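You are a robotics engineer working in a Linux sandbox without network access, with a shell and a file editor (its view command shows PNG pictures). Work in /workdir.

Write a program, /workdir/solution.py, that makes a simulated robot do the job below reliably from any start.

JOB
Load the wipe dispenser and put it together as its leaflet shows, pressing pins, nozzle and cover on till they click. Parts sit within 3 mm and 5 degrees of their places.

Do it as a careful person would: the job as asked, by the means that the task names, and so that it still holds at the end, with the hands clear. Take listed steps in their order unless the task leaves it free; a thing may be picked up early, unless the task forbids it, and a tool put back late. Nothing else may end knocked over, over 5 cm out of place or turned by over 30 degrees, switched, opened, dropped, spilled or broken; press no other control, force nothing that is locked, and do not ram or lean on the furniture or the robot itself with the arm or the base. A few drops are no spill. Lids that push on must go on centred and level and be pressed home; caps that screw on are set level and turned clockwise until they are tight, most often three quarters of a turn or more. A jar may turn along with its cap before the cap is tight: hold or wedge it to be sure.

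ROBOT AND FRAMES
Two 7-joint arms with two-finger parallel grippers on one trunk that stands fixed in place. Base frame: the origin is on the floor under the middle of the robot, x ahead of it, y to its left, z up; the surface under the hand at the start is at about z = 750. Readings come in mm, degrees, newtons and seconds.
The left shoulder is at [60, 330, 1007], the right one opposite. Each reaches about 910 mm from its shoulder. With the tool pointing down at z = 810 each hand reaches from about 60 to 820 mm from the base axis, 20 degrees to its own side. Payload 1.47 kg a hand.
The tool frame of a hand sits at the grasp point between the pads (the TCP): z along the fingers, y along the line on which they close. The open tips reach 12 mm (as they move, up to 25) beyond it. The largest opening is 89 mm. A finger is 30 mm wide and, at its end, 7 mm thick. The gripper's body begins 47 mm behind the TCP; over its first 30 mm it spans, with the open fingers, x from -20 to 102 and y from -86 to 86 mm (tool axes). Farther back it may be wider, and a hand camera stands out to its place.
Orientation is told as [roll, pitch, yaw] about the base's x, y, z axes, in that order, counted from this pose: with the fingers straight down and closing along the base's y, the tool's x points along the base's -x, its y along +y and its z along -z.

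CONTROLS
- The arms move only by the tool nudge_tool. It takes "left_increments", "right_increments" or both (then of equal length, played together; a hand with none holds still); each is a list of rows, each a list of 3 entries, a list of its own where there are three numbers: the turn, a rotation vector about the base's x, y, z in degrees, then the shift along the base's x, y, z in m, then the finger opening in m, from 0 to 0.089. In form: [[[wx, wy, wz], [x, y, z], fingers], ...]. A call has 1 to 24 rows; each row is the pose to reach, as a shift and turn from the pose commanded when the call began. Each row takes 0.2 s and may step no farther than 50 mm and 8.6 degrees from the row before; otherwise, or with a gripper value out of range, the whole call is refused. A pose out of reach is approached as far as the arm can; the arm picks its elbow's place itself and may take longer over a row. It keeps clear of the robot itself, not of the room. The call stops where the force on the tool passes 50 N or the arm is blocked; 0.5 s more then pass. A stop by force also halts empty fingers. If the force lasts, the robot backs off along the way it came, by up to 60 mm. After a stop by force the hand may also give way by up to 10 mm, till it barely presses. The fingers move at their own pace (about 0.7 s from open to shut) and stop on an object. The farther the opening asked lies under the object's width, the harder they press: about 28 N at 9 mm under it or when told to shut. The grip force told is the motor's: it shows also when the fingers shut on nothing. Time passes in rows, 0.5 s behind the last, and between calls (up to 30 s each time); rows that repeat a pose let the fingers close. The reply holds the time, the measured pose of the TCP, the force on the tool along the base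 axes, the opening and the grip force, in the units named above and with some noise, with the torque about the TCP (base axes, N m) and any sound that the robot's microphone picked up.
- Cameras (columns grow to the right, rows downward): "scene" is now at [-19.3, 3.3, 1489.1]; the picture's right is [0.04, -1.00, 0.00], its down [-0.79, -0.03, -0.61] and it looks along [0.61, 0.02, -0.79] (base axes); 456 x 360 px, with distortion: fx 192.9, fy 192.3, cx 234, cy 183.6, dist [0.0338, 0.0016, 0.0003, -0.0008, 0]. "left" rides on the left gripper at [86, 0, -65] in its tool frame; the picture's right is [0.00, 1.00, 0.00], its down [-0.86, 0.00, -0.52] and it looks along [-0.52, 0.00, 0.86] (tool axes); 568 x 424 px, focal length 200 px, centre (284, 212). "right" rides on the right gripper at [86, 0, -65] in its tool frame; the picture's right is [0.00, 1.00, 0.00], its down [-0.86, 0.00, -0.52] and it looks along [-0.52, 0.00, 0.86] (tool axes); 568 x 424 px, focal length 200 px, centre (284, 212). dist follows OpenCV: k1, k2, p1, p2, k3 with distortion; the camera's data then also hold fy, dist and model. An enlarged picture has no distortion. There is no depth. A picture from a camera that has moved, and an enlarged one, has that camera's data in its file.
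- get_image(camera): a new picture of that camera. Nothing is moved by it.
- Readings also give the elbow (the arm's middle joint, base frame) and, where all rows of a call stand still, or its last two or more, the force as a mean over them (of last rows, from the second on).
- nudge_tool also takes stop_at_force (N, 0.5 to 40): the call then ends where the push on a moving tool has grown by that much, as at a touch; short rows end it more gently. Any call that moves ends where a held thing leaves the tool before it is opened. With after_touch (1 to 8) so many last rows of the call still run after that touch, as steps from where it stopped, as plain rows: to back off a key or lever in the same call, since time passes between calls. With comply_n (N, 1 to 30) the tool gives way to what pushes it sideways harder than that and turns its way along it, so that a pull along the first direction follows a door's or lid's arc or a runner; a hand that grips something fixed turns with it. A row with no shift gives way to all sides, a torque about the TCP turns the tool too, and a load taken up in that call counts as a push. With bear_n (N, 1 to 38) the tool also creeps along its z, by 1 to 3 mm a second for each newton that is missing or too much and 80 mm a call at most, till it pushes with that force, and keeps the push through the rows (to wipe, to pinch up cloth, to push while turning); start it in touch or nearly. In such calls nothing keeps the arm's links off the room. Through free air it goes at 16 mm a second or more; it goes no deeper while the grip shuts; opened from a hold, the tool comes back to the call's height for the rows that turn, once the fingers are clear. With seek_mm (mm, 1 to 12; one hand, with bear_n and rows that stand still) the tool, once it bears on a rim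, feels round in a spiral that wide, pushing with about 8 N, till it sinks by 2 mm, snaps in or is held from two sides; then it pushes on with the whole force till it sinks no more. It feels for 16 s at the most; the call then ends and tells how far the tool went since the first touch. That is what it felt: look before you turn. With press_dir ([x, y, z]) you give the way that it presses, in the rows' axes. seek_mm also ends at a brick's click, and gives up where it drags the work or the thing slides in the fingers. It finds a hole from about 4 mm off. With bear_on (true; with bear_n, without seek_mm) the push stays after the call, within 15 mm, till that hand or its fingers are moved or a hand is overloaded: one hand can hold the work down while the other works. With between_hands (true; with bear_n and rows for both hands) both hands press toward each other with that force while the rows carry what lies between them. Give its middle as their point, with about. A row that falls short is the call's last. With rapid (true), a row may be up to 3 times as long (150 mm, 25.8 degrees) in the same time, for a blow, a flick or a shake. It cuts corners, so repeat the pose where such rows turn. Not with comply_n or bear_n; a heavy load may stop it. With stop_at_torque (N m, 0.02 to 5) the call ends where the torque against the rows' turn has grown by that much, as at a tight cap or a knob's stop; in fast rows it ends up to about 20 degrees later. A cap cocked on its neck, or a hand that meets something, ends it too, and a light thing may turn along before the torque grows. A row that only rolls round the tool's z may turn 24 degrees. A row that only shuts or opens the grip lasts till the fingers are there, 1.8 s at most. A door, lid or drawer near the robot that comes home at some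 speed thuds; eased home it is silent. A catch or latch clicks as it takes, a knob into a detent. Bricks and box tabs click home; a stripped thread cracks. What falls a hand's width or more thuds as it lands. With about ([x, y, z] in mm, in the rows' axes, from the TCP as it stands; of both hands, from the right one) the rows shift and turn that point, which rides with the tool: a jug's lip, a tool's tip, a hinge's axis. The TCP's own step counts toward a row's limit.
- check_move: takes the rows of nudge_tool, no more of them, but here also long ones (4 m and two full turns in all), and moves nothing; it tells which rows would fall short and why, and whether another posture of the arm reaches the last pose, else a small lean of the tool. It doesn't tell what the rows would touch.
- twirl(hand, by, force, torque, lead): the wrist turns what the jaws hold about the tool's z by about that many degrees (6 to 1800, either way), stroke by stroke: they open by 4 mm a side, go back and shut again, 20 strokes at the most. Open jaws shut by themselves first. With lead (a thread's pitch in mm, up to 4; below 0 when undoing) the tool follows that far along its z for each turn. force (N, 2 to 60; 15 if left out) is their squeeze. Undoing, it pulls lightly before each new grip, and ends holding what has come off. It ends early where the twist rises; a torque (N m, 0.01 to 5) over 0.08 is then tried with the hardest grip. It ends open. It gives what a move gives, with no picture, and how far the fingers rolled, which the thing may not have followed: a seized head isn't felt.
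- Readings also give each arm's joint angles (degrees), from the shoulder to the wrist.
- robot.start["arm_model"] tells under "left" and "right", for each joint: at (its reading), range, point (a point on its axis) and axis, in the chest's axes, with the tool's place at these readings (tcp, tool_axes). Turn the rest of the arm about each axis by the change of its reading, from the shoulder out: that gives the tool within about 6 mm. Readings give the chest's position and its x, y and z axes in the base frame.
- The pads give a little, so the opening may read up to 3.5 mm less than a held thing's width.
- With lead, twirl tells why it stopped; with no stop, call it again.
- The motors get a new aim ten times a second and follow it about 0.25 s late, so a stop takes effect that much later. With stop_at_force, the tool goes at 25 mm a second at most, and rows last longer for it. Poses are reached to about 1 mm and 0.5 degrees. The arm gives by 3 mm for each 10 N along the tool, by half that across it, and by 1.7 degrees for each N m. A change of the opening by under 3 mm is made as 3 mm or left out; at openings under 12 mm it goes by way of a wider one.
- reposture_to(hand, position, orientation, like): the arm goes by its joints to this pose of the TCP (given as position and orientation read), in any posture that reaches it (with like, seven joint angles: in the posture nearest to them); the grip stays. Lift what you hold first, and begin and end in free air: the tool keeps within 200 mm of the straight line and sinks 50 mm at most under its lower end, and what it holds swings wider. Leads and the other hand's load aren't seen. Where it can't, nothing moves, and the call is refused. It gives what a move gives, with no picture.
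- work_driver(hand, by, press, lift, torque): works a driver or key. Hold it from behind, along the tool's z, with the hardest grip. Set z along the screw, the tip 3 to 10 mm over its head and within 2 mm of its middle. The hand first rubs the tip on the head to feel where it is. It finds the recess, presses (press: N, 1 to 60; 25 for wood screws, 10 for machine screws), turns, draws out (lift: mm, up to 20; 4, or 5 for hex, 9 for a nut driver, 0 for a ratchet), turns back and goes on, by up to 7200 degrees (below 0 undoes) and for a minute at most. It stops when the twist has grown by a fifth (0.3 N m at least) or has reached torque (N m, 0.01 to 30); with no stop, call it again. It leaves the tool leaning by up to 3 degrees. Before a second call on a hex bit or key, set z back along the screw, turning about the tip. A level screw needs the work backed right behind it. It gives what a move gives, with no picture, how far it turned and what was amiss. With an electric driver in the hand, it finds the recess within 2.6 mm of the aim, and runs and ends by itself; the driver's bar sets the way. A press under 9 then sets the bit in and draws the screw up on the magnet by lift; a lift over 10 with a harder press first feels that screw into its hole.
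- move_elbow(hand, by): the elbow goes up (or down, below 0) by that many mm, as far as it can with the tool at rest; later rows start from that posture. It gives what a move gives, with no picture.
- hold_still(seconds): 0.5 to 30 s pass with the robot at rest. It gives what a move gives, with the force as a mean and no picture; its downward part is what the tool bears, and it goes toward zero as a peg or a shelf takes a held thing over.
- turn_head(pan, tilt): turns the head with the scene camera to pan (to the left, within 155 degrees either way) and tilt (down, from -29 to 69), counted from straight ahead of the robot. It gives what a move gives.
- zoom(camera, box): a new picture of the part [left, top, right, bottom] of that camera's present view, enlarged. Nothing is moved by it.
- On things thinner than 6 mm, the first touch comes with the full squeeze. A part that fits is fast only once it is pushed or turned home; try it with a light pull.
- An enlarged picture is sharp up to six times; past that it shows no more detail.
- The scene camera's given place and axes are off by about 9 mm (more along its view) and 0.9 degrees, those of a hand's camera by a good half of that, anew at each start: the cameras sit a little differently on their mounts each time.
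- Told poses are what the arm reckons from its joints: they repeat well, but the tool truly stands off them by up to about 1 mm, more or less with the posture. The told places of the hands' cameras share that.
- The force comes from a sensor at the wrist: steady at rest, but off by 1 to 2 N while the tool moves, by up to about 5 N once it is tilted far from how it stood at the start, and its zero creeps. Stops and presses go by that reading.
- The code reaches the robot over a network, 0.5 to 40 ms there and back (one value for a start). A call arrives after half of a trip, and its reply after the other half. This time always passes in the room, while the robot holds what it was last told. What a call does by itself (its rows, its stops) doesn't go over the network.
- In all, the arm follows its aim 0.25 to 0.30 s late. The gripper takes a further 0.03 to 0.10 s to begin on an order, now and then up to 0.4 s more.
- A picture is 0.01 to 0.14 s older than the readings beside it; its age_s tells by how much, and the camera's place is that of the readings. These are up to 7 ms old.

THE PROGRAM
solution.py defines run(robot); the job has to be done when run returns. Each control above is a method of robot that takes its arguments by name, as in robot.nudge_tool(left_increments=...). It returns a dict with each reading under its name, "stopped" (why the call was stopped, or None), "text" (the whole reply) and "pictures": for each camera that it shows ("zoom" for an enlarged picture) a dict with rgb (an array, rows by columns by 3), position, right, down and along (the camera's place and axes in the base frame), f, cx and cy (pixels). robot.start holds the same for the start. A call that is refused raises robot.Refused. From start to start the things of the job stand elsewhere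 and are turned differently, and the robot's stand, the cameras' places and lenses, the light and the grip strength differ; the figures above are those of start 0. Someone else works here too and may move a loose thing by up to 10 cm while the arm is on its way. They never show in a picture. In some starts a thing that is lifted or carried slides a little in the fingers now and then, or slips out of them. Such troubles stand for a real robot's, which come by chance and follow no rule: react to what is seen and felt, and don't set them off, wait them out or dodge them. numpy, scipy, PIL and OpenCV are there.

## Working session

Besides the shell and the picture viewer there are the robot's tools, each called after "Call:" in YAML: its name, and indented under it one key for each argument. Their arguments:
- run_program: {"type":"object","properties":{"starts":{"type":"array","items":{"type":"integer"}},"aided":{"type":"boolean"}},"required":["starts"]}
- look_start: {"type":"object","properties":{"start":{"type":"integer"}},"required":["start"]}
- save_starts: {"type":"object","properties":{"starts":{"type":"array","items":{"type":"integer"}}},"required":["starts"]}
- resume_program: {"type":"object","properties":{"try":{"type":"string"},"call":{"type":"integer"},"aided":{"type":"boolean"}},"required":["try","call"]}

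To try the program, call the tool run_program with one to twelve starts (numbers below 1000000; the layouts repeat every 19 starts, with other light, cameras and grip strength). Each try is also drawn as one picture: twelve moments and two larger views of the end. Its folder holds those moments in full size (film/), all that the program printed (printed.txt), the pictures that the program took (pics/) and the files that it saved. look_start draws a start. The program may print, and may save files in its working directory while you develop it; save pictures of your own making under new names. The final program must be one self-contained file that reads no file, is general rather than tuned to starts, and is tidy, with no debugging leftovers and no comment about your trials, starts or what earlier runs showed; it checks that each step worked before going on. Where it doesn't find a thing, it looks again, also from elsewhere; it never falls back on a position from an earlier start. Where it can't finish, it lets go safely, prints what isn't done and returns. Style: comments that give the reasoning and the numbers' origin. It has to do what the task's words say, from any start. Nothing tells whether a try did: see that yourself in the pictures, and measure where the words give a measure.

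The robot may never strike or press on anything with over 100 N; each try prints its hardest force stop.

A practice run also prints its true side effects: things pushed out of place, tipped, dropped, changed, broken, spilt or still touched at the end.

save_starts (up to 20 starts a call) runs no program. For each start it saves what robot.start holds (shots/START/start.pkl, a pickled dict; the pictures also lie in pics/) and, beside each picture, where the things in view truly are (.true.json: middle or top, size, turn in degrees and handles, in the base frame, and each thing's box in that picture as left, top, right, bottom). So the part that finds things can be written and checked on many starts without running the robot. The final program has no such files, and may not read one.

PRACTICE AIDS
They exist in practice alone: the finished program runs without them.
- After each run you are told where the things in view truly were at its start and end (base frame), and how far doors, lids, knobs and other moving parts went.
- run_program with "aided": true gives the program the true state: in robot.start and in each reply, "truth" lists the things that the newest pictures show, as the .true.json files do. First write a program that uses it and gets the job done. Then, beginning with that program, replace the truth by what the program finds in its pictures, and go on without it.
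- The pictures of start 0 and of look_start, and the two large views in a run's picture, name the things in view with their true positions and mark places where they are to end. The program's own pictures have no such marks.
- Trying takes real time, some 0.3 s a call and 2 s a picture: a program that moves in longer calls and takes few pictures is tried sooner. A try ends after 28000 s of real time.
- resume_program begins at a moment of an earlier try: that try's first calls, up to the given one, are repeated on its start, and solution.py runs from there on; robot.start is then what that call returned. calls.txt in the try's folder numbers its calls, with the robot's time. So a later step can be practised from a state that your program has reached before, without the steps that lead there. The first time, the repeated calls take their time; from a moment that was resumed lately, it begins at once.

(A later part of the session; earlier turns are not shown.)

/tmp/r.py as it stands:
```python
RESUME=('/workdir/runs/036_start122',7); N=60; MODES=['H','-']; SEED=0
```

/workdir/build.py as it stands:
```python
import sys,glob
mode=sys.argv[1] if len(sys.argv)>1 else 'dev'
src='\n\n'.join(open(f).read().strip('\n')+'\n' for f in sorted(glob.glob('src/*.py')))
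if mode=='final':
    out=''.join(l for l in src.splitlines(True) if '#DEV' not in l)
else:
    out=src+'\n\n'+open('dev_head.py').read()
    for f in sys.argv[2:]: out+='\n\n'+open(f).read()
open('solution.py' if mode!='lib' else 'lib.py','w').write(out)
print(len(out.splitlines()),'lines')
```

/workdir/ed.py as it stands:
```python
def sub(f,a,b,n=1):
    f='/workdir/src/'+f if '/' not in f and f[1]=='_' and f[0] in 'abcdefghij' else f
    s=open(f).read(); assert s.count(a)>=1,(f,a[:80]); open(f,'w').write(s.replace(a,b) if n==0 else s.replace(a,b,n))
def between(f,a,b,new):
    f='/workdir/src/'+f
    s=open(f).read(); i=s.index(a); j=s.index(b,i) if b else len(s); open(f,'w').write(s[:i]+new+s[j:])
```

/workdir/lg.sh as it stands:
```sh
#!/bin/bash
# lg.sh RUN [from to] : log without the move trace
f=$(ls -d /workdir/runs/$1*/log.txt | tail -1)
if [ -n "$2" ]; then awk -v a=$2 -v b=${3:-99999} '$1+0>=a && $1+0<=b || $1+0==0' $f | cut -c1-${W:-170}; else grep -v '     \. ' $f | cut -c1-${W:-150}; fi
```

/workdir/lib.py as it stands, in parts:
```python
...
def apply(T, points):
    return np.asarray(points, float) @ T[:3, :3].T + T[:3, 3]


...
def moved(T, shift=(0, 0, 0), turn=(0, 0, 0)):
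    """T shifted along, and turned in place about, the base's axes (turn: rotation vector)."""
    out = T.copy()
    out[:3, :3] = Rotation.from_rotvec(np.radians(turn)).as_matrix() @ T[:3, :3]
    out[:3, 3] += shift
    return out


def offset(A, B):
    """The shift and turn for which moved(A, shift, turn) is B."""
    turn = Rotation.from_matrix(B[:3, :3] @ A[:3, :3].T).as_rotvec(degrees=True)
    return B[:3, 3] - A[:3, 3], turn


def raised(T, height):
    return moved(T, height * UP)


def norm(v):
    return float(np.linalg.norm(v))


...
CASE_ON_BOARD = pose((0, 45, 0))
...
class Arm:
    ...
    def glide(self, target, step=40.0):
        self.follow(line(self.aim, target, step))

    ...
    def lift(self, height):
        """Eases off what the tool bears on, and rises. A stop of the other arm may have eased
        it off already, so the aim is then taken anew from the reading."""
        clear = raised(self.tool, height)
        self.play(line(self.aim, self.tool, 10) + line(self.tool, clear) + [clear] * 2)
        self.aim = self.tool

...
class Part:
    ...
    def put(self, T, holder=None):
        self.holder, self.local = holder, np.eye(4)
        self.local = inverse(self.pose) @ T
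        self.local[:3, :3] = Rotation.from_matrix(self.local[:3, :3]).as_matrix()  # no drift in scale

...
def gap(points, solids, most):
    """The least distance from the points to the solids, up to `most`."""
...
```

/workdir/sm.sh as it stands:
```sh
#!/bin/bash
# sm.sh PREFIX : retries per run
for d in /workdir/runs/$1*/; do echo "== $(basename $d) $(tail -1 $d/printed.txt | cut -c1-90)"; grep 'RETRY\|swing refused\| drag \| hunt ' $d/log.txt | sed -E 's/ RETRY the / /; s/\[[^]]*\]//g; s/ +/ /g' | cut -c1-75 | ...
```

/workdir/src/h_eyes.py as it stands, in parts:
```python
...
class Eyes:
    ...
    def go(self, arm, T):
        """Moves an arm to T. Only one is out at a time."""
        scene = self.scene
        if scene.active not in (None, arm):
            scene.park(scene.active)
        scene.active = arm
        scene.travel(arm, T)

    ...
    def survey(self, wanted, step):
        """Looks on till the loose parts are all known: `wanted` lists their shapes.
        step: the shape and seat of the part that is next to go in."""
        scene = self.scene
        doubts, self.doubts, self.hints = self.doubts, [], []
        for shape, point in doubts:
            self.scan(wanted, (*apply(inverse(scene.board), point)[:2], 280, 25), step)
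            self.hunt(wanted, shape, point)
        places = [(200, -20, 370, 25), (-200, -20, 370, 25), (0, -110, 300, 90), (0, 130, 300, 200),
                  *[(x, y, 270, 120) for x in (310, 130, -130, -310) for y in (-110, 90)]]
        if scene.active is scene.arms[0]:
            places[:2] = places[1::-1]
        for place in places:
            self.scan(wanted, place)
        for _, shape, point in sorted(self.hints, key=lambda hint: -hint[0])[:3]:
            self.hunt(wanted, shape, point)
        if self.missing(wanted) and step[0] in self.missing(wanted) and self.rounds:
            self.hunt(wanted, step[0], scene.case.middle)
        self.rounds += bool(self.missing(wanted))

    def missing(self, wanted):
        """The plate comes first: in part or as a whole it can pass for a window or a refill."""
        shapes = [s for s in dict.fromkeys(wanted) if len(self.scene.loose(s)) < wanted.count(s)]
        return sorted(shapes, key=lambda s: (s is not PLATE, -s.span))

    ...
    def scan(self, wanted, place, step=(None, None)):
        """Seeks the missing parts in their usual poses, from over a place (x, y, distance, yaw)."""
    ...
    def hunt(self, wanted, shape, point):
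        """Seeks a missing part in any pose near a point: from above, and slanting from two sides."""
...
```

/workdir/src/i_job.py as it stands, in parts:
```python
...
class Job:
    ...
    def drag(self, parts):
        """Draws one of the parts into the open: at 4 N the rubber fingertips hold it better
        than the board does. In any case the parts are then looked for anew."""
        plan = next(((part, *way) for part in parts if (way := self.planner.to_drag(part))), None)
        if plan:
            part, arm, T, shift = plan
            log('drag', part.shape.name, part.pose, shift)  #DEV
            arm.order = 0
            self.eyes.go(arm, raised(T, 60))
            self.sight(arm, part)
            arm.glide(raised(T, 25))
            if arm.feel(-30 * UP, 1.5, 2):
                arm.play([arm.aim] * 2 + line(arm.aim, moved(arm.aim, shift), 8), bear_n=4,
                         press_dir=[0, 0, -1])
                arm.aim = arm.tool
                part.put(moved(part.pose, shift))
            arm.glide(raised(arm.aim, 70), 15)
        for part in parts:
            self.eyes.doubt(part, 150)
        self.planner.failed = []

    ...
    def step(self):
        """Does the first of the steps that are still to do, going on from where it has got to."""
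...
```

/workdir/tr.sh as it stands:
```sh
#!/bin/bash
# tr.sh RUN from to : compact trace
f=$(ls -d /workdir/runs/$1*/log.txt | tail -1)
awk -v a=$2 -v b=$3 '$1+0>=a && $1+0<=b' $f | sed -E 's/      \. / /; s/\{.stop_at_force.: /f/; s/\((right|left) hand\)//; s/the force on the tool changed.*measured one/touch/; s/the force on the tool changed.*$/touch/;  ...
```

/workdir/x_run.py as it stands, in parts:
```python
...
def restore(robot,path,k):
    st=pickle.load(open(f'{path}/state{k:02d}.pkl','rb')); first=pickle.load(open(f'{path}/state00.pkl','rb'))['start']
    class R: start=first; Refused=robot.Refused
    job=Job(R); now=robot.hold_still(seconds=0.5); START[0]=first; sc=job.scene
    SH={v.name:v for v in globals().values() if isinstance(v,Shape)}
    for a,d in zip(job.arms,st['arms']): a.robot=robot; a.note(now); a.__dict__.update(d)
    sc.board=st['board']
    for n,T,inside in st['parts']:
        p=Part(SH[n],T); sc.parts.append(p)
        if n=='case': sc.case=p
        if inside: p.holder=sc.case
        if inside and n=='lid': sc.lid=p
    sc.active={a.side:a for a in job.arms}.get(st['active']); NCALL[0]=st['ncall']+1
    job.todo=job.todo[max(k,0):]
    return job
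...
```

```bash
cd /workdir && python3 - <<'EOF'
from ed import *
sub('h_eyes.py',"""        if self.missing(wanted) and step[0] in self.missing(wanted) and self.rounds:
            self.hunt(wanted, step[0], scene.case.middle)
""","""        if step[0] in self.missing(wanted) and self.rounds:  # it may have fallen on or into the case
            self.scan(wanted, (*CASE_ON_BOARD[:2, 3], 280, 25), step)
            self.hunt(wanted, step[0], scene.case.middle)
""")
sub('i_job.py',"""                part.put(moved(part.pose, shift))
            arm.glide(raised(arm.aim, 70), 15)
""","""                part.put(moved(part.pose, shift))
            arm.lift(70)
""")
EOF
python3 build.py lib; echo "RESUME=('/workdir/runs/043_start157',10)" > /tmp/r.py; python3 build.py dev x_run.py /tmp/r.py; grep -n "^ 48[89]" runs/043_start157/log.txt | cut -c1-120; sed -n '486,490p' runs/043_start157/calls.txt
(OMP_NUM_THREADS=1 python3 t_plan.py 0 1 3 5 6 7 8 9 10 > /tmp/p1.txt 2>&1 &) ; OMP_NUM_THREADS=1 timeout 550 python3 t_plan.py 2 4 11 12 13 14 15 16 17 18 > /tmp/p2.txt 2>&1; sleep 20; cat /tmp/p1.txt /tmp/p2.txt | sed 's/pad.*lid/lid/' | cut -c1-170; grep -c "FAIL\|LOOP" /tmp/p1.txt /tmp/p2.txt
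```

```text
2220 lines
2264 lines
654: 488      . r 16 {'bear_n': 4, 'press_dir': [0, 0, -1]} [505.3 -12.4 786.3 | 0.2 0.1 -99.9] F [ 1.5 -2.1  3.3] w 0.0
655: 489      . r 7  [504.1 -12.1 854.6 | 0.1 0.1 -99.8] F [ 0.01 -0.22 -0.06] w 0.0 23.0 q [32, 22, 4, 108, -2, 50, -43
656: 489 RETRY the corner pin lies where the fingers do not fit
486 739.0 s nudge_tool
487 742.7 s nudge_tool
488 746.5 s nudge_tool
489 748.5 s nudge_tool
490 750.3 s nudge_tool
0 13s lid:r(10) pin:r(7) pin:r(7) pin:l(10)>l1(8) pin:l6(10)>r(7)[6s] noz:l(9) cov:r(8)
1 11s lid:r(10) pin:r(7) pin:l(8) pin:r(8)>l1(10) pin:r5(9)>l(9) noz:r(8) cov:r(8)
3 9s lid:r(9) pin:r(6) pin:r1(7) pin:l1(6) pin:r3(6) noz:r(7) cov:r(8)
5 12s lid:r3(9) pin:l(9) pin:r1(7) pin:r1(10)>r1(9) pin:r4(6)>l1(9) noz:l(10) cov:r3(10)
6 13s lid:r(10) pin:r(7) pin:r(8)>r(7) pin:r1(8)>l1(10) pin:r2(10)>l(8) noz:r(8) cov:r(8)
7 11s lid:r(9) pin:r(6) pin:r(7) pin:r1(6) pin:r(7)>l(9) noz:r(8) cov:r(8)
8 25s lid:r(9) pin:r(8)>l1(10) pin:r1(8)>l(9)[6s] pin:r1(8)>l1(10) pin:l6(8)>r1(7)[7s] noz:l(9) cov:r(8)
9 19s lid:r(9) pin:r1(7) pin:r1(5) pin:r(6)>l1(9) pin:l2(9)>l1(9)[6s] noz:l4(5) cov:r3(7)
10 15s lid:r(9) pin:r1(6) pin:r1(6) pin:r(8)>r(7) pin:r3(10)>l1(10) noz:l3(7) cov:r(6)
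2 21s lid:r(9) pin:r1(10)>r(7) pin:r(8)>r1(8)[5s] pin:r(8)>l(10) pin:r2(7)>l(8)[5s] noz:l3(7) cov:r(7)
4 15s lid:r(9) pin:r1(7) pin:r1(6) pin:r1(1) pin:r8(4)>l1(9)[9s] noz:r(7) cov:r(7)
11 12s lid:r(10) pin:r1(9) pin:r1(4) pin:r(8)>l1(10) pin:l1(9)>r(8) noz:r(10) cov:r4(8)
12 12s lid:r(10) pin:r(7) pin:r(8)>r1(10) pin:l(10)>l(9) pin:r(8)>r(7) noz:l(10) cov:r(8)
13 10s lid:r(10) pin:l(8) pin:r(9)>r(7) pin:r(8)>l1(9) pin:r(8)>l(10) noz:l(10) cov:r(9)
14 16s lid:r(9) pin:r(7) pin:r1(7) pin:r1(10)>r(7) pin:l3(7)>l1(9)[7s] noz:r(7) cov:r(8)
15 16s lid:r(9) pin:r(6) pin:r(8)>l1(10) pin:r(9)>l0(8) pin:l2(8)>r(7)[6s] noz:r(8) cov:r(8)
16 24s lid:r(9) pin:l(8)>l1(7)[5s] pin:l1(9)>l1(8)[6s] pin:l(8)>l(7) pin:r1(8)>r(7)[5s] noz:l(9) cov:r(7)
17 16s lid:r(10) pin:r(9)>r1(9) pin:r(9)>r1(8) pin:l(7) pin:r1(6)>r(6)[6s] noz:r(8) cov:r(8)
18 11s lid:r(10) pin:r(7) pin:l(10)>r(7) pin:r(8)>l1(8) pin:r2(10)>l(10) noz:r(9) cov:r(8)
/tmp/p1.txt:0
/tmp/p2.txt:0
```

Call:
resume_program:
  try: "043_start157"
  call: 489

```text
start 157: the program ran to its end; ended at 1000 s after 165 calls; force stops 0; side effects: none; picture: runs/044_start157/film.png
truly, at the start (base frame, mm): moisture pad middle [710.0, 325.0, 775.0], turned -90.0 degrees; wipe refill middle [610.0, 325.0, 770.0], turned -90.0 degrees; wipe refill middle [488.0, 375.0, 770.0], turned 6.0 degrees; weight plate middle [533.0, 190.0, 769.0], turned 1.0 degrees; side window middle [605.0, 476.0, 792.0], turned 0.0 degrees; side window middle [605.0, 436.0, 792.0], turned 0.0 degrees; dispenser lid middle [700.0, -115.0, 773.0], turned -90.0 degrees; corner pin middle [572.0, -98.0, 770.0], turned -117.0 degrees; corner pin middle [460.0, -123.0, 770.0], turned -55.0 degrees; corner pin middle [553.0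, -63.0, 770.0], turned -150.0 degrees; corner pin middle [627.0, -225.0, 770.0], turned 167.0 degrees; nozzle middle [522.0, -141.0, 770.0], turned -7.0 degrees; nozzle cover middle [547.0, -207.0, 775.0], turned 10.0 degrees
truly, at the end (base frame, mm): moisture pad middle [651.0, 110.0, 779.0], turned 90.0 degrees; wipe refill middle [651.0, 110.0, 792.0], turned 90.0 degrees; wipe refill middle [651.0, 110.0, 808.0], turned -90.0 degrees; weight plate middle [651.0, 110.0, 823.0], turned 90.0 degrees; side window middle [614.0, 110.0, 804.0], turned 90.0 degrees; side window middle [687.0, 110.0, 804.0], turned 90.0 degrees; dispenser lid middle [651.0, 110.0, 839.0], turned -90.0 degrees; corner pin middle [621.0, 185.0, 837.0], turned 2.0 degrees; corner pin middle [679.0, 35.0, 838.0], turned -93.0 degrees; corner pin middle [679.0, 185.0, 838.0], turned 111.0 degrees; corner pin middle [621.0, 35.0, 838.0], turned -79.0 degrees; nozzle middle [651.0, 110.0, 851.0], turned -66.0 degrees; nozzle cover middle [651.0, 110.0, 863.0], turned -81.0 degrees
DONE
```

```bash
cd /workdir; ./lg.sh 044 | grep -v "press \|in hand\|track\|aligned" | cut -c1-110 | head -50; echo "RESUME=('/workdir/runs/043_start154',10)" > /tmp/r.py; python3 build.py dev x_run.py /tmp/r.py;  W=130 ./tr.sh 043_start154 563 568
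```

```text
 465 STATE 10
 465 pick corner pin right [560.6 -92.1 788.1 | 0.0 -0.0 152.9] 27 35 None
 466 time_s: 756.5
left_position: [21.4, 514.3, 1155.0]
left_orientation: [-0.6, 0.1, -99.3]
left_wrist_force: [-0.6, 0.3, 0.2]
left_mean force: [-1.26, 0.52, 0.51]
left_ft_torque: [-0.04, -0.09, 0.01]
left_grip_width: 0.0
left_gripper_force: 22.3
left_joint angles: [-8.7, -73.0, -23.3, 120.1, -29.3, 128.2, 45.9]
left_elbow: [-206.1, 310.1, 1139.2]
right_position: [503.9, -11.8, 854.2]
right_orientation: [0.1, 0.1, -99.8]
right_wrist_force: [-0.1, -0.2, -0.2]
right_mean force: [-0.12, -0.28, -0.17]
right_ft_torque: [0.05, -0.04, 0.01]
right_grip_width: 0.0
right_gripper_force: 22.8
right_joint angles: [31.9, 21.6, 4.1, 108.2, -2.0, 50.1, -43.2]
right_elbow: [191.0, -243.9, 1259.9]
left joints allow a turn about the tool's z of: [360.0, -240.0]
chest position: [0.1, -0.3, 1006.9]
chest axes: [[1.0, 0.0, 0.0], [0.0, 1.0, 0.0], [0.0, 0.0, 1.0]]
head pan, tilt: [9.6, 50.9]
 466 RETRY the left arm fell short by 385 mm
 467 pick corner pin right [560.6 -92.1 788.1 | -0.0 -0.0 -27.1] 27 35 None
 472 far [556.0 -102.2 765.6 | 0.0 73.0 60.3] 0.96
 472 pick corner pin right [558.5 -93.7 790.3 | -6.3 0.8 -140.9] 18 26 None
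 475 far [555.6 -102.2 765.3 | 0.5 73.9 60.3] 1.0
 477 near [555.7 -102.3 765.1 | 0.0 74.0 60.3] 0.97
 480 gripped 17.6 27.9 [-0.24 -0.49 -0.01]
 486 staged [519.6 -63.1 770.2 | -90.0 84.6 0.0]
 486 pick corner pin left [519.6 -27.6 790.6 | 0.0 45.0 90.0] 16 32 8.5
 491 far [516.2 -61.7 770.2 | -90.1 84.6 -10.3] 1.0
 493 near [516.1 -61.9 769.6 | -90.2 84.6 -10.3] 0.89
 496 gripped 16.0 28.2 [-0.44 -0.   -0.08]
 507 lowered corner pin True 10.77 [-2.1  1.4 -1.9]
 511 stuck 6.87 4.52
 515 in case [-74.4 -29.4 68.7 | -0.3 0.1 -0.0] 1.0
 547 in case [-74.5 -29.8 62.0 | 0.1 0.1 0.0] 1.0
 547 STATE 11
 547 pick nozzle left [522.0 -141.2 796.1 | -0.0 -0.0 -118.7] 38 54 3
 550 far [522.4 -140.8 762.0 | 0.0 0.0 -89.9] 0.98
 552 near [522.4 -140.8 761.9 | 0.0 0.0 -89.9] 0.97
 555 gripped 34.4 5.0 [ 0.06  0.08 -0.54]
 566 lowered nozzle True 4.46 [-0.8  0.4  0. ]
 569 in case [0.5 0.0 81.4 | -0.0 0.3 -105.0] 0.97
 585 in case [0.2 -0.1 79.9 | 0.5 1.0 -0.0] 1.0
 585 STATE 12
2264 lines
 563 l 3 [470.2 86.2 874.3 | -0.8 -0.0 60.2] F [-5.000e-02 -1.000e-02 1.668e+01] w 0.0 21.8 
 563 press 874.3 [-0.49 0.17 16.84] [-0.6 0.1] True
 564 l 6 [469.8 87.3 924.4 | -0.6 -0.0 60.2] F [ 0.31 -0.11 0.24] w 0.0 22.1 
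 565 r 6 [501.2 -49.0 915.8 | -29.2 -8.6 163.5] F [-0.59 0.39 -0.5 ] w 0.0 22.9 
 566 r 0 reposture [349.6 -349.9 1039.5 | 0.0 -0.0 89.9] F [-0.3 0.6 -0.7] w 0.0 23.0 
 567 r 3 [349.8 -349.9 1040.6 | 0.1 0.1 90.0] F [-0.24 0.38 -0.66] w 0.0 23.1 
 567 RETRY the corner pin is not in its seat
 568 l 2 [470.0 86.8 940.0 | -0.6 -0.0 60.2] F [ 0.5 -0.3 -0.3] w 0.0 22.8 
```

```bash
cd /workdir && python3 - <<'EOF'
from ed import *
sub('/workdir/x_run.py',"a.__dict__.update(d)\n","a.__dict__.update(d); a.aim=a.aim if norm(offset(a.aim,a.tool)[0])<3 else a.tool\n")
EOF
python3 build.py dev x_run.py /tmp/r.py; cat /tmp/r.py
```

```text
2264 lines
RESUME=('/workdir/runs/043_start154',10)
```

Call:
resume_program:
  try: "043_start154"
  call: 568

```text
start 154: the program ran to its end; ended at 2050 s after 635 calls; force stops 0; side effects: none; picture: runs/045_start154/film.png
truly, at the start (base frame, mm): moisture pad middle [560.0, 225.0, 775.0], turned -90.0 degrees; wipe refill middle [451.0, 231.0, 770.0], turned -70.0 degrees; wipe refill middle [308.0, 251.0, 770.0], turned -98.0 degrees; weight plate middle [365.0, -206.0, 769.0], turned 8.0 degrees; side window middle [455.0, 376.0, 792.0], turned 0.0 degrees; side window middle [455.0, 336.0, 792.0], turned 0.0 degrees; dispenser lid middle [579.0, -267.0, 773.0], turned -117.0 degrees; corner pin middle [286.0, -129.0, 763.0], turned -95.0 degrees; corner pin middle [397.0, -327.0, 770.0], turned -10.0 degrees; corner pin middle [483.0, -377.0, 770.0], turned -4.0 degrees; corner pin middle [479.0, -229.0, 770.0], turned -71.0 degrees; nozzle middle [286.0, 138.0, 765.0], turned -81.0 degrees; nozzle cover middle [319.0, -340.0, 775.0], turned -61.0 degrees; dispenser case middle [500.0, 10.0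, 798.0], turned -90.0 degrees; dispenser parts board middle [455.0, 10.0, 764.0], turned -90.0 degrees; dispenser leaflet middle [721.0, 50.0, 883.0], turned -90.0 degrees
truly, at the end (base frame, mm): moisture pad middle [502.0, 9.0, 779.0], turned -90.0 degrees; wipe refill middle [502.0, 9.0, 792.0], turned 90.0 degrees; wipe refill middle [501.0, 9.0, 808.0], turned 90.0 degrees; weight plate middle [501.0, 11.0, 823.0], turned 90.0 degrees; side window middle [464.0, 10.0, 804.0], turned -90.0 degrees; side window middle [537.0, 10.0, 804.0], turned -90.0 degrees; dispenser lid middle [500.0, 11.0, 839.0], turned -90.0 degrees; corner pin middle [471.0, 85.0, 838.0], turned 59.0 degrees; corner pin middle [472.0, -64.0, 838.0], turned 49.0 degrees; corner pin middle [530.0, -64.0, 838.0], turned -46.0 degrees; corner pin middle [530.0, 86.0, 837.0], turned 34.0 degrees; nozzle middle [286.0, 138.0, 765.0], turned -78.0 degrees; nozzle cover middle [319.0, -340.0, 775.0], turned -61.0 degrees; dispenser case middle [501.0, 11.0, 798.0], turned -90.0 degrees; dispenser parts board middle [455.0, 10.0, 764.0], turned -90.0 degrees; dispenser leaflet middle [721.0, 50.0, 883.0], turned -90.0 degrees
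truly, parts that move: navy bottle lid turns from 0 (shut) to 150 (open) degrees: -0 at the start, -0 to -0 on the way, -0 at the end
FAILED at 10 Retry(Retry('the fingers missed the corner pin'))
```

```bash
cd /workdir; ./lg.sh 045 | grep -v "press \|in hand\|track\|aligned" | cut -c1-110 | head -60
```

```text
 441 STATE 10
 441 pick corner pin right [483.7 -231.1 788.5 | 0.0 -0.0 176.3] 18 34 None
 446 far [458.8 -233.9 789.5 | 180.0 -0.0 180.0] 0.04
 446 RETRY the corner pin is not where it was
 459 hunt corner pin [ 464.05 -232.42  797.51] None 0.0 3
 467 spot corner pin [279.3 149.7 754.0 | -0.1 73.0 -179.5] 0.33
 467 spot corner pin [279.6 130.0 754.0 | 0.0 73.0 179.6] 0.26
 482 spot corner pin [659.0 -448.2 758.5 | -179.7 90.0 52.0] 0.5
 483 spot corner pin [659.3 -447.9 758.5 | -178.5 90.0 52.9] 0.52
 483 spot corner pin [640.7 -459.9 758.5 | -5.3 90.0 -79.2] 0.39
 489 spot corner pin [275.8 -49.3 758.5 | -21.3 90.0 148.3] 0.36
 489 spot corner pin [276.1 -76.6 758.5 | 4.7 90.0 -179.0] 0.19
 489 spot corner pin [276.5 -57.3 758.5 | 166.5 90.0 -18.1] 0.25
 497 spot corner pin [263.2 81.4 758.5 | 176.2 90.0 86.2] 0.23
 497 spot corner pin [263.3 108.7 758.5 | -4.8 90.0 -95.8] 0.27
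 514 hunt corner pin [ 643.84 -455.89  797.51] None 0.0 3
 523 hunt corner pin [ 645.88 -471.88  797.51] None 0.0 3
 532 hunt corner pin [ 647.92 -487.88  797.51] None 0.0 3
 532 RETRY no corner pin is to be seen
 562 spot corner pin [428.7 149.4 770.5 | -170.3 90.0 -108.1] 0.67
 585 hunt corner pin [438.16 173.56 797.51] [468.0 97.2 859.0 | -162.9 -35.9 -103.5] 0.56 3
 589 in case [-74.3 -28.5 61.9 | -0.0 -0.4 0.0] 1.0
 590 in case [-71.0 -27.1 73.1 | -0.1 0.3 0.0] 0.49
 591 in case [-72.6 -27.2 67.1 | 0.6 0.6 -0.0] 0.72
 591 spot corner pin [263.0 15.9 758.5 | 178.8 90.0 88.1] 0.18
 591 spot corner pin [278.4 32.3 758.5 | -1.2 90.0 170.8] 0.23
 600 hunt corner pin [499.87  10.31 797.51] [630.2 -11.7 788.7 | 26.0 -56.2 58.8] 0.13 3
 600 RETRY no corner pin is to be seen
 617 spot corner pin [279.3 6.0 754.0 | 0.0 73.0 180.0] 0.07
 617 spot corner pin [277.7 40.5 758.5 | -6.6 90.0 169.3] 0.27
 617 spot corner pin [279.3 -21.2 754.0 | -0.0 73.0 -180.0] 0.12
 626 spot corner pin [641.7 -457.0 758.5 | 179.4 90.0 91.5] 0.58
 657 hunt corner pin [ 645.88 -473.88  797.51] None 0.0 3
 668 hunt corner pin [262.52  35.1  797.51] None 0.0 3
 679 hunt corner pin [258.68 -22.92 797.51] None 0.0 3
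 685 in case [-74.1 -28.6 61.8 | -0.1 -0.3 -0.0] 1.0
 686 in case [-69.6 -26.2 73.2 | -0.1 -0.0 0.0] 0.5
 687 in case [-72.5 -27.3 67.0 | 0.2 0.5 0.0] 0.72
 695 hunt corner pin [499.87  10.31 797.51] [631.9 -2.9 797.3 | 25.1 -65.5 26.7] 0.14 3
 695 RETRY no corner pin is to be seen
 699 spot corner pin [279.2 149.5 754.0 | -0.1 73.0 -179.4] 0.35
 699 spot corner pin [279.0 118.6 754.0 | -0.0 73.0 -179.8] 0.21
 721 spot corner pin [658.9 -447.6 758.5 | -176.8 90.0 55.0] 0.55
 721 spot corner pin [661.6 -470.3 758.5 | 179.3 90.0 48.8] 0.37
 727 spot corner pin [279.0 -56.0 754.0 | 0.0 73.0 179.9] 0.23
 727 spot corner pin [276.4 -50.2 758.5 | -7.8 90.0 172.8] 0.28
 735 spot corner pin [263.8 81.7 758.5 | -3.3 90.0 87.7] 0.33
 735 spot corner pin [263.6 45.3 758.5 | -179.4 90.0 -88.3] 0.24
 735 spot corner pin [273.2 65.3 758.5 | -1.6 90.0 -150.5] 0.21
 752 hunt corner pin [ 643.86 -465.89  797.51] None 0.0 3
 761 hunt corner pin [ 647.91 -481.88  797.51] None 0.0 3
 773 hunt corner pin [258.23 147.08 797.51] None 0.0 3
 778 in case [-74.5 -28.7 61.9 | 0.0 -0.4 -0.0] 1.0
 779 in case [-71.1 -27.6 73.0 | 0.1 0.4 -0.0] 0.51
 780 in case [-73.0 -27.7 66.8 | 0.7 1.0 0.0] 0.8
 788 hunt corner pin [499.87  10.31 797.51] [629.3 -13.5 780.6 | -33.9 -24.9 147.4] 0.17 3
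 788 RETRY no corner pin is to be seen
 792 spot corner pin [276.7 150.9 758.5 | -39.8 90.0 150.9] 0.34
 813 spot corner pin [658.0 -448.8 758.5 | -174.1 90.0 58.3] 0.37
 820 spot corner pin [456.1 155.3 766.0 | 0.0 73.0 149.6] 0.67
```

```bash
cd /workdir && python3 - <<'EOF'
from ed import *
sub('h_eyes.py',"""        scene = self.scene
        if gap(apply(T, [shape.middle]), [(p.shape, p.pose) for p in scene.parts], 5) > 1.5:
""","""        \"\"\"Takes a find for a new part, unless it lies in a known one. Only the lid has parts in it.\"\"\"
        scene = self.scene
        known = [(p.shape, p.pose) for p in scene.parts if p is not scene.lid]
        if gap(apply(T, [shape.middle]), known, 5) > 1.5:
""")
EOF
python3 build.py lib; python3 build.py dev x_run.py /tmp/r.py
```

```text
2222 lines
2266 lines
```

Call:
resume_program:
  try: "043_start154"
  call: 568

```text
start 154: the program ran to its end; ended at 2343 s after 944 calls; force stops 0; side effects: none; picture: runs/046_start154/film.png
truly, at the start (base frame, mm): moisture pad middle [560.0, 225.0, 775.0], turned -90.0 degrees; wipe refill middle [451.0, 231.0, 770.0], turned -70.0 degrees; wipe refill middle [308.0, 251.0, 770.0], turned -98.0 degrees; weight plate middle [365.0, -206.0, 769.0], turned 8.0 degrees; side window middle [455.0, 376.0, 792.0], turned 0.0 degrees; side window middle [455.0, 336.0, 792.0], turned 0.0 degrees; dispenser lid middle [579.0, -267.0, 773.0], turned -117.0 degrees; corner pin middle [286.0, -129.0, 763.0], turned -95.0 degrees; corner pin middle [397.0, -327.0, 770.0], turned -10.0 degrees; corner pin middle [483.0, -377.0, 770.0], turned -4.0 degrees; corner pin middle [479.0, -229.0, 770.0], turned -71.0 degrees; nozzle middle [286.0, 138.0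, 765.0], turned -81.0 degrees; nozzle cover middle [319.0, -340.0, 775.0], turned -61.0 degrees; dispenser case middle [500.0, 10.0, 798.0], turned -90.0 degrees; dispenser parts board middle [455.0, 10.0, 764.0], turned -90.0 degrees; dispenser leaflet middle [721.0, 50.0, 883.0], turned -90.0 degrees
truly, at the end (base frame, mm): wipe refill middle [501.0, 9.0, 808.0], turned 90.0 degrees; weight plate middle [501.0, 11.0, 823.0], turned 90.0 degrees; side window middle [464.0, 10.0, 804.0], turned -90.0 degrees; dispenser lid middle [500.0, 10.0, 839.0], turned -90.0 degrees; corner pin middle [471.0, 85.0, 837.0], turned 55.0 degrees; corner pin middle [472.0, -65.0, 838.0], turned 49.0 degrees; corner pin middle [530.0, -65.0, 838.0], turned -46.0 degrees; corner pin middle [529.0, 85.0, 838.0], turned 34.0 degrees; nozzle middle [625.0, 68.0, 777.0], turned -102.0 degrees; nozzle cover middle [319.0, -340.0, 775.0], turned -61.0 degrees; dispenser case middle [501.0, 10.0, 798.0], turned -90.0 degrees; dispenser leaflet middle [721.0, 50.0, 883.0], turned -90.0 degrees; dispenser parts board middle [455.0, 10.0, 764.0], turned -90.0 degrees; cream bottle lid middle [868.0, -48.0, 882.0], turned to -0.0 degrees (shut 0.0, open 150.0); cream bottle middle [868.0, -48.0, 813.0], turned -87.0 degrees; navy bottle lid middle [863.0, -187.0, 922.0], turned to -0.0 degrees (shut 0.0, open 150.0)
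truly, parts that move: cream bottle lid turns from 0 (shut) to 150 (open) degrees: -0 at the start, -0 to -0 on the way, -0 at the end; navy bottle lid turns from 0 (shut) to 150 (open) degrees: -0 at the start, -0 to -0 on the way, -0 at the end; navy bottle lid turns from 0 (shut) to 150 (open) degrees: -0 at the start, -0 to -0 on the way, -0 at the end; navy bottle lid turns from 0 (shut) to 150 (open) degrees: -0 at the start, -0 to -0 on the way, -0 at the end
FAILED at 11 Retry(Retry('no nozzle is to be seen'))
```

```bash
cd /workdir; ./lg.sh 046 | grep -v "in hand\|track\|aligned\|spot" | cut -c1-100 | head -44
```

```text
 441 STATE 10
 441 pick corner pin right [483.7 -231.1 788.5 | 0.0 -0.0 176.3] 18 34 None
 446 far [458.9 -233.9 789.5 | 180.0 -0.0 180.0] 0.04
 446 RETRY the corner pin is not where it was
 459 hunt corner pin [ 464.05 -232.42  797.51] None 0.0 3
 513 hunt corner pin [ 643.84 -455.89  797.51] None 0.0 3
 522 hunt corner pin [ 647.92 -487.88  797.51] None 0.0 3
 531 hunt corner pin [ 645.88 -471.88  797.51] None 0.0 3
 531 RETRY no corner pin is to be seen
 584 hunt corner pin [436.16 173.56 797.51] [472.6 88.2 862.2 | 168.2 0.3 -27.5] 0.82 3
 584 found corner pin [472.6 88.2 862.2 | 168.2 0.3 -27.5]
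 584 pick corner pin left [484.5 101.6 873.4 | 4.4 -46.3 -136.8] 7.2 23.2 None
 587 far [311.4 -89.9 772.4 | 180.0 90.0 -120.6] 0.63
 587 pick corner pin left [329.4 -59.3 792.7 | 0.0 45.0 59.5] 16 32 8.5
 590 far [300.2 -93.1 772.4 | 180.0 90.0 -120.6] 0.0
 590 RETRY the corner pin is not where it was
 604 hunt corner pin [318.25 -78.24 797.51] None 0.0 3
 657 hunt corner pin [438.16 173.56 797.51] [473.3 90.7 861.6 | -159.9 -3.0 165.9] 0.94 3
 657 found corner pin [473.3 90.7 861.6 | -159.9 -3.0 165.9]
 657 pick corner pin left [484.8 83.6 877.9 | 19.1 -23.3 118.2] 7.2 23.2 None
 660 far [398.1 126.4 766.0 | -0.1 73.0 90.4] 0.63
 660 pick corner pin left [397.9 155.4 794.8 | 0.0 36.0 90.4] 16 32 8.5
 663 far [406.1 131.0 766.0 | -0.1 73.0 90.4] 0.0
 663 RETRY the corner pin is not where it was
 668 in case [-75.6 -29.1 61.7 | -0.1 0.3 0.0] 0.93
 669 in case [-77.5 -31.8 72.9 | 0.5 0.2 0.0] 0.43
 670 in case [-77.5 -31.0 67.4 | 0.6 0.6 0.0] 0.61
 670 found corner pin [470.4 85.8 823.4 | -0.1 0.3 -89.7]
 679 press 866.8 [0. 0. 0.] [0. 0.] False
 680 press 866.7 [-1.21 -0.44  2.93] [0.2 0.2] False
 681 press 866.5 [-0.63  0.64  5.32] [0.1 0.1] False
 682 press 866.4 [-0.41  0.55  7.97] [0. 0.] False
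 683 press 866.4 [-1.57 -0.09 10.82] [0. 0.] False
 684 press 866.3 [-0.29  1.47 12.04] [-0.1 -0.1] False
 685 press 866.2 [-2.08  0.7  15.51] [-0.1  0.1] False
 685 press 875.0 [-0.12  0.08  0.77] [0. 0.] False
 686 press 874.9 [-0.52  0.55  3.15] [-0.1 -0.1] False
 687 press 874.8 [-0.2  -0.05  5.86] [-0.1  0. ] False
 688 press 874.8 [-1.49  0.66  9.35] [0.1 0. ] False
 689 press 874.6 [ 0.65 -0.56 11.26] [-0.2  0.2] False
 690 press 874.6 [-0.38  0.04 14.78] [-0.2  0.2] False
 691 press 874.5 [-2.06  1.02 18.42] [-0.2  0.2] False
 692 press 874.5 [-1.74  1.65 21.28] [-0.3  0.2] False
 693 press 874.5 [-0.8   0.38 22.25] [-0.4  0.2] False
```

```bash
cd /workdir && a=$(grep "STATE 11" runs/046_start154/log.txt | awk '{print $1}'); W=165 ./tr.sh 046 $a $((a+50)) | cut -c1-165 | head -75; N=30 ./sm.sh 046
```

```text
 705 in case [-75.2 -28.8 61.9 | -0.1 -0.1 -0.0] 1.0
 705 STATE 11
 705 pick nozzle left [264.5 140.2 784.9 | 11.2 -26.1 -17.6] 38 54 3
 706 l 0 reposture [216.9 134.9 872.8 | 11.3 -26.0 -17.8] F [-0.1 -0.4 -0.1] w 0.0 23.1 
 707 l 3 [217.1 134.9 872.7 | 11.3 -25.9 -17.7] F [ 0.12 -0.43 -0.24] w 54.0 0.0 
 708 far [291.2 139.0 758.7 | 41.5 0.9 -89.4] 0.98
 709 l 4 [251.5 136.8 811.1 | 10.8 -25.4 -14.3] F [ 0.69 -0.65 -0.61] w 54.0 0.0 
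 710 near [292.3 139.3 759.2 | 45.5 2.4 -88.4] 0.81
 711 l 3 [253.5 136.4 802.4 | 13.4 -28.5 -14.7] F [ 0.32 -0.52 -0.3 ] w 54.0 0.0 
 712 l 7 f4.0} [263.4 137.8 785.2 | 13.4 -28.5 -14.7] F [ 0. -0.6 -0.3] w 54.0 0.1 
 713 l 4 [263.1 138.8 785.4 | 13.8 -28.6 -14.8] F [-0.34 -0.67 1.2 ] w 34.7 4.1 
 713 gripped 34.7 4.1 [ 0.35 -0.42 -0.5 ]
 714 l 6 [263.4 138.1 824.7 | 13.8 -28.6 -14.8] F [ 0.05 -0.35 -0.32] w 34.7 3.7 
 715 l 3 [263.5 137.9 860.5 | 13.8 -28.6 -14.8] F [-0.21 0.01 0. ] w 34.7 4.8 
 716 l 0 reposture [524.9 34.8 921.0 | 0.2 15.1 45.2] F [0.3 0.5 0. ] w 32.8 0.0 stopped : the held thing left the tool
 716 RETRY the nozzle slipped out of the fingers
 717 l 2 [524.8 35.1 940.3 | 0.1 15.1 45.2] F [ 0.4 0.4 -0.1] w 32.8 0.1 
 718 l 0 reposture [521.2 108.3 961.2 | -0.0 12.1 95.2] F [ 0.3 0.4 -0.2] w 32.8 0.1 
 719 l 3 [521.3 107.8 961.2 | -0.0 12.0 95.0] F [ 0.31 0.27 -0.11] w 32.8 0.1 
 721 in case [2.6 3.5 80.0 | 0.2 -0.1 -0.0] 0.25
 722 in case [2.8 3.8 82.3 | 0.2 -0.5 0.0] 0.19
 723 in case [2.7 4.2 84.5 | 0.3 -0.6 -0.0] 0.19
 724 l 0 reposture [528.5 27.1 980.1 | -0.1 -13.9 94.8] F [ 0.5 -0.2 -0.3] w 32.8 0.0 
 725 l 3 [528.5 27.1 980.2 | -0.1 -13.8 94.8] F [ 0.41 -0.12 -0.26] w 32.8 0.2 
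 727 l 0 reposture [538.0 38.1 979.7 | -0.1 -14.0 -174.9] F [0.5 0.3 0.1] w 32.8 0.1 
 728 l 3 [537.8 38.0 979.8 | -0.1 -13.9 -175.0] F [0.49 0.36 0.02] w 32.8 0.0 
 730 l 0 reposture [456.3 30.7 966.2 | -0.2 11.9 -175.0] F [ 0. -0.1 -0.3] w 32.8 0.0 
 731 l 3 [457.5 31.6 966.0 | -0.2 12.0 -175.0] F [ 0.29 -0.06 -0.34] w 32.8 0.0 
 732 hunt nozzle [527.39 37.44 797.51] None 0.0 3
 733 l 0 reposture [428.1 280.2 1051.2 | -0.1 12.0 94.9] F [ 0.5 0.2 -0.4] w 32.8 0.1 
 734 l 3 [427.9 279.9 1051.2 | -0.1 12.0 94.9] F [ 0.47 0.25 -0.23] w 32.8 0.1 
 736 l 0 reposture [350.5 350.0 1040.4 | 0.2 -0.0 -90.1] F [0.4 0.5 0.2] w 32.8 0.1 
 737 l 3 [350.5 350.1 1040.4 | 0.2 0.0 -90.2] F [ 0.24 0.22 -0.13] w 32.8 0.0 
 738 r 0 reposture [429.1 -260.3 1051.4 | 0.1 11.9 -95.0] F [-0.5 0.2 0. ] w 0.0 22.9 
 739 r 3 [429.0 -260.4 1051.4 | 0.1 11.9 -95.1] F [-0.53 0.26 0.06] w 0.0 22.3 
 741 r 0 reposture [350.1 -350.1 1039.8 | -0.1 -0.0 90.1] F [-0.5 0.3 0. ] w 0.0 23.1 
 742 r 3 [350.3 -350.1 1039.9 | -0.1 -0.0 90.2] F [-0.56 0.36 0.02] w 0.0 22.7 
 743 l 0 reposture [278.3 33.5 981.0 | -0.1 12.1 159.8] F [ 0.4 0.2 -0.1] w 32.8 0.0 
 744 l 3 [278.5 33.4 981.1 | 0.0 12.1 160.0] F [ 0.39 0.22 -0.31] w 32.8 0.1 
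 746 l 0 reposture [619.6 70.9 980.6 | 0.0 11.9 60.0] F [ 0.2 0.4 -0.1] w 32.8 0.1 
 747 l 3 [619.4 70.9 981.4 | 0.0 12.0 60.0] F [ 0.61 0.57 -0.06] w 32.8 0.1 
 749 l 0 reposture [349.9 349.7 1039.5 | 0.0 0.1 -90.0] F [0.1 0.4 0. ] w 32.8 0.1 
 750 l 3 [350.2 349.6 1039.6 | 0.0 0.1 -90.1] F [ 0.43 0.37 -0.04] w 32.8 0.1 
 751 r 0 reposture [275.6 -288.0 950.9 | 0.1 11.9 170.2] F [-0.7 0.3 0.4] w 0.0 22.6 
 752 r 3 [275.9 -288.0 951.3 | 0.1 11.8 170.0] F [-0.67 0.32 0.38] w 0.0 23.1 
 754 r 0 reposture [476.2 -287.7 950.9 | 0.1 11.7 170.0] F [-0.6 0.3 0.2] w 0.0 22.4 
 755 r 3 [476.0 -287.8 950.9 | 0.1 11.8 170.0] F [-0.65 0.3 0.14] w 0.0 22.0 
== 046_start154 FAILED at 11 Retry(Retry('no nozzle is to be seen'))
 446 corner pin is not where it was; 459 hunt corner pin None 0.0 3; 513 hunt corner pin None 0.0 3; 522 hunt corner pin None 0.0 3; 531 hunt corner pin None 0.0 3; 531 RETRY no corner pin is to be seen; 584 hunt corner pin 0.82 3; 590 corner pin is not where it was; 604 hunt corner pin None 0.0 3; 657 hunt corner pin 0.94 3; 663 corner pin is not where it was; 716 nozzle slipped out of the fingers; 732 hunt nozzle None 0.0 3; 791 hunt nozzle None 0.0 3; 791 RETRY no nozzle is to be seen; 850 hunt nozzle None 0.0 3; 850 RETRY no nozzle is to be seen; 909 hunt nozzle None 0.0 3; 909 RETRY no nozzle is to be seen; 969 hunt nozzle None 0.0 3; 969 RETRY no nozzle is to be seen;1028 hunt nozzle None 0.0 3;1028 RETRY no nozzle is to be seen;1087 hunt nozzle None 0.0 3;1087 RETRY no nozzle is to be seen;1147 hunt nozzle None 0.0 3;1147 RETRY no nozzle is to be seen;1206 hunt nozzle None 0.0 3;1206 RETRY no nozzle is to be seen;1265 hunt nozzle None 0.0 3;
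```

View /workdir/runs/046_start154/film.png

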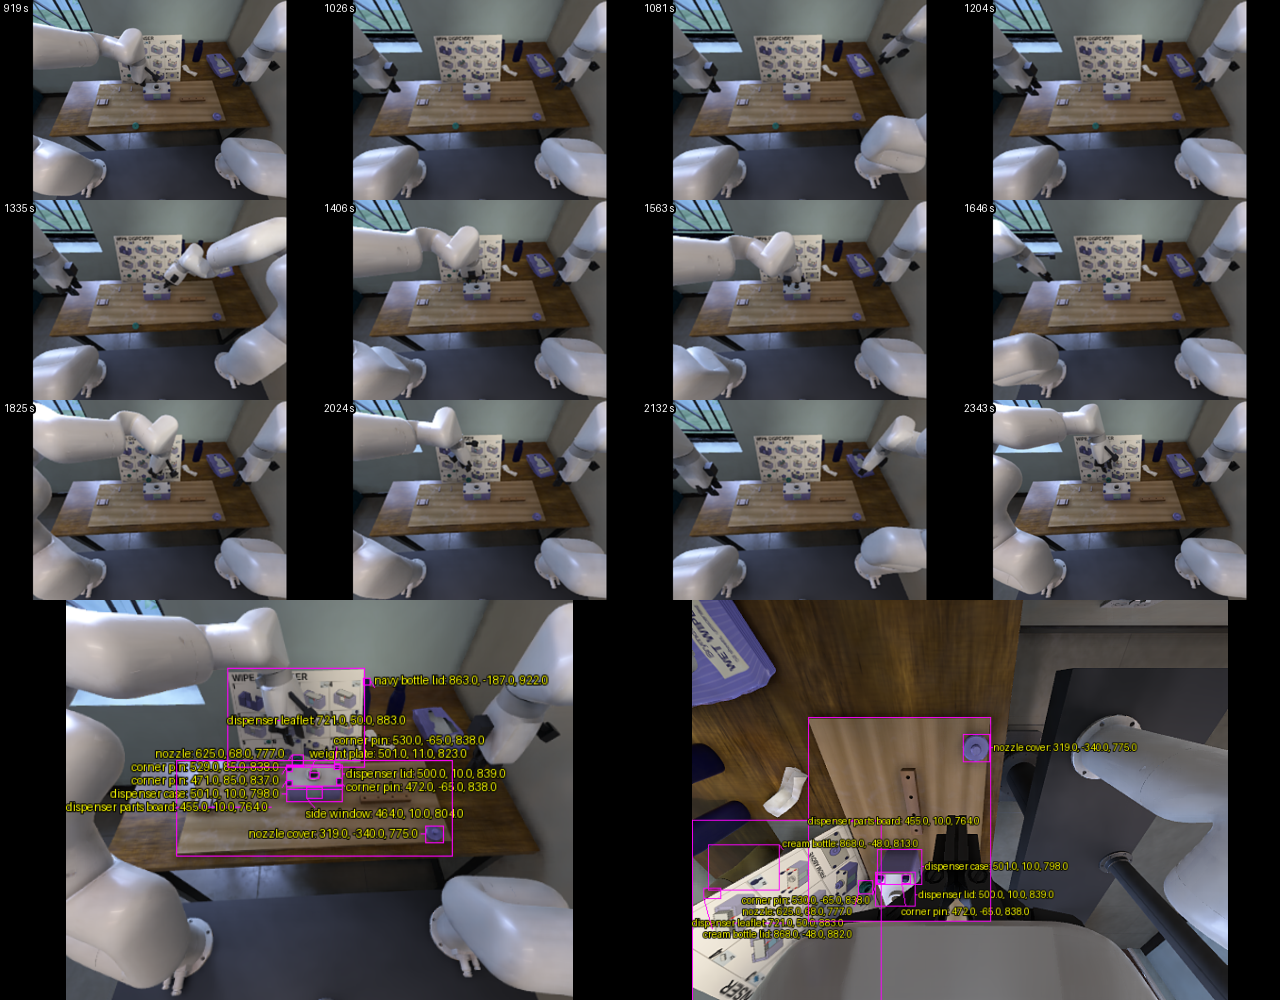

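```bash
cd /workdir; wc -l src/*.py; cat build.py; ls runs | tail -5
```

```text
    84 src/a_base.py
   255 src/b_shapes.py
   233 src/c_vision.py
   226 src/d_arm.py
   173 src/e_scene.py
   192 src/f_find.py
   297 src/g_plan.py
   259 src/h_eyes.py
   463 src/i_job.py
  2182 total
import sys,glob
mode=sys.argv[1] if len(sys.argv)>1 else 'dev'
src='\n\n'.join(open(f).read().strip('\n')+'\n' for f in sorted(glob.glob('src/*.py')))
if mode=='final':
    out=''.join(l for l in src.splitlines(True) if '#DEV' not in l)
else:
    out=src+'\n\n'+open('dev_head.py').read()
    for f in sys.argv[2:]: out+='\n\n'+open(f).read()
open('solution.py' if mode!='lib' else 'lib.py','w').write(out)
print(len(out.splitlines()),'lines')
043_start169
043_start170
044_start157
045_start154
046_start154
```

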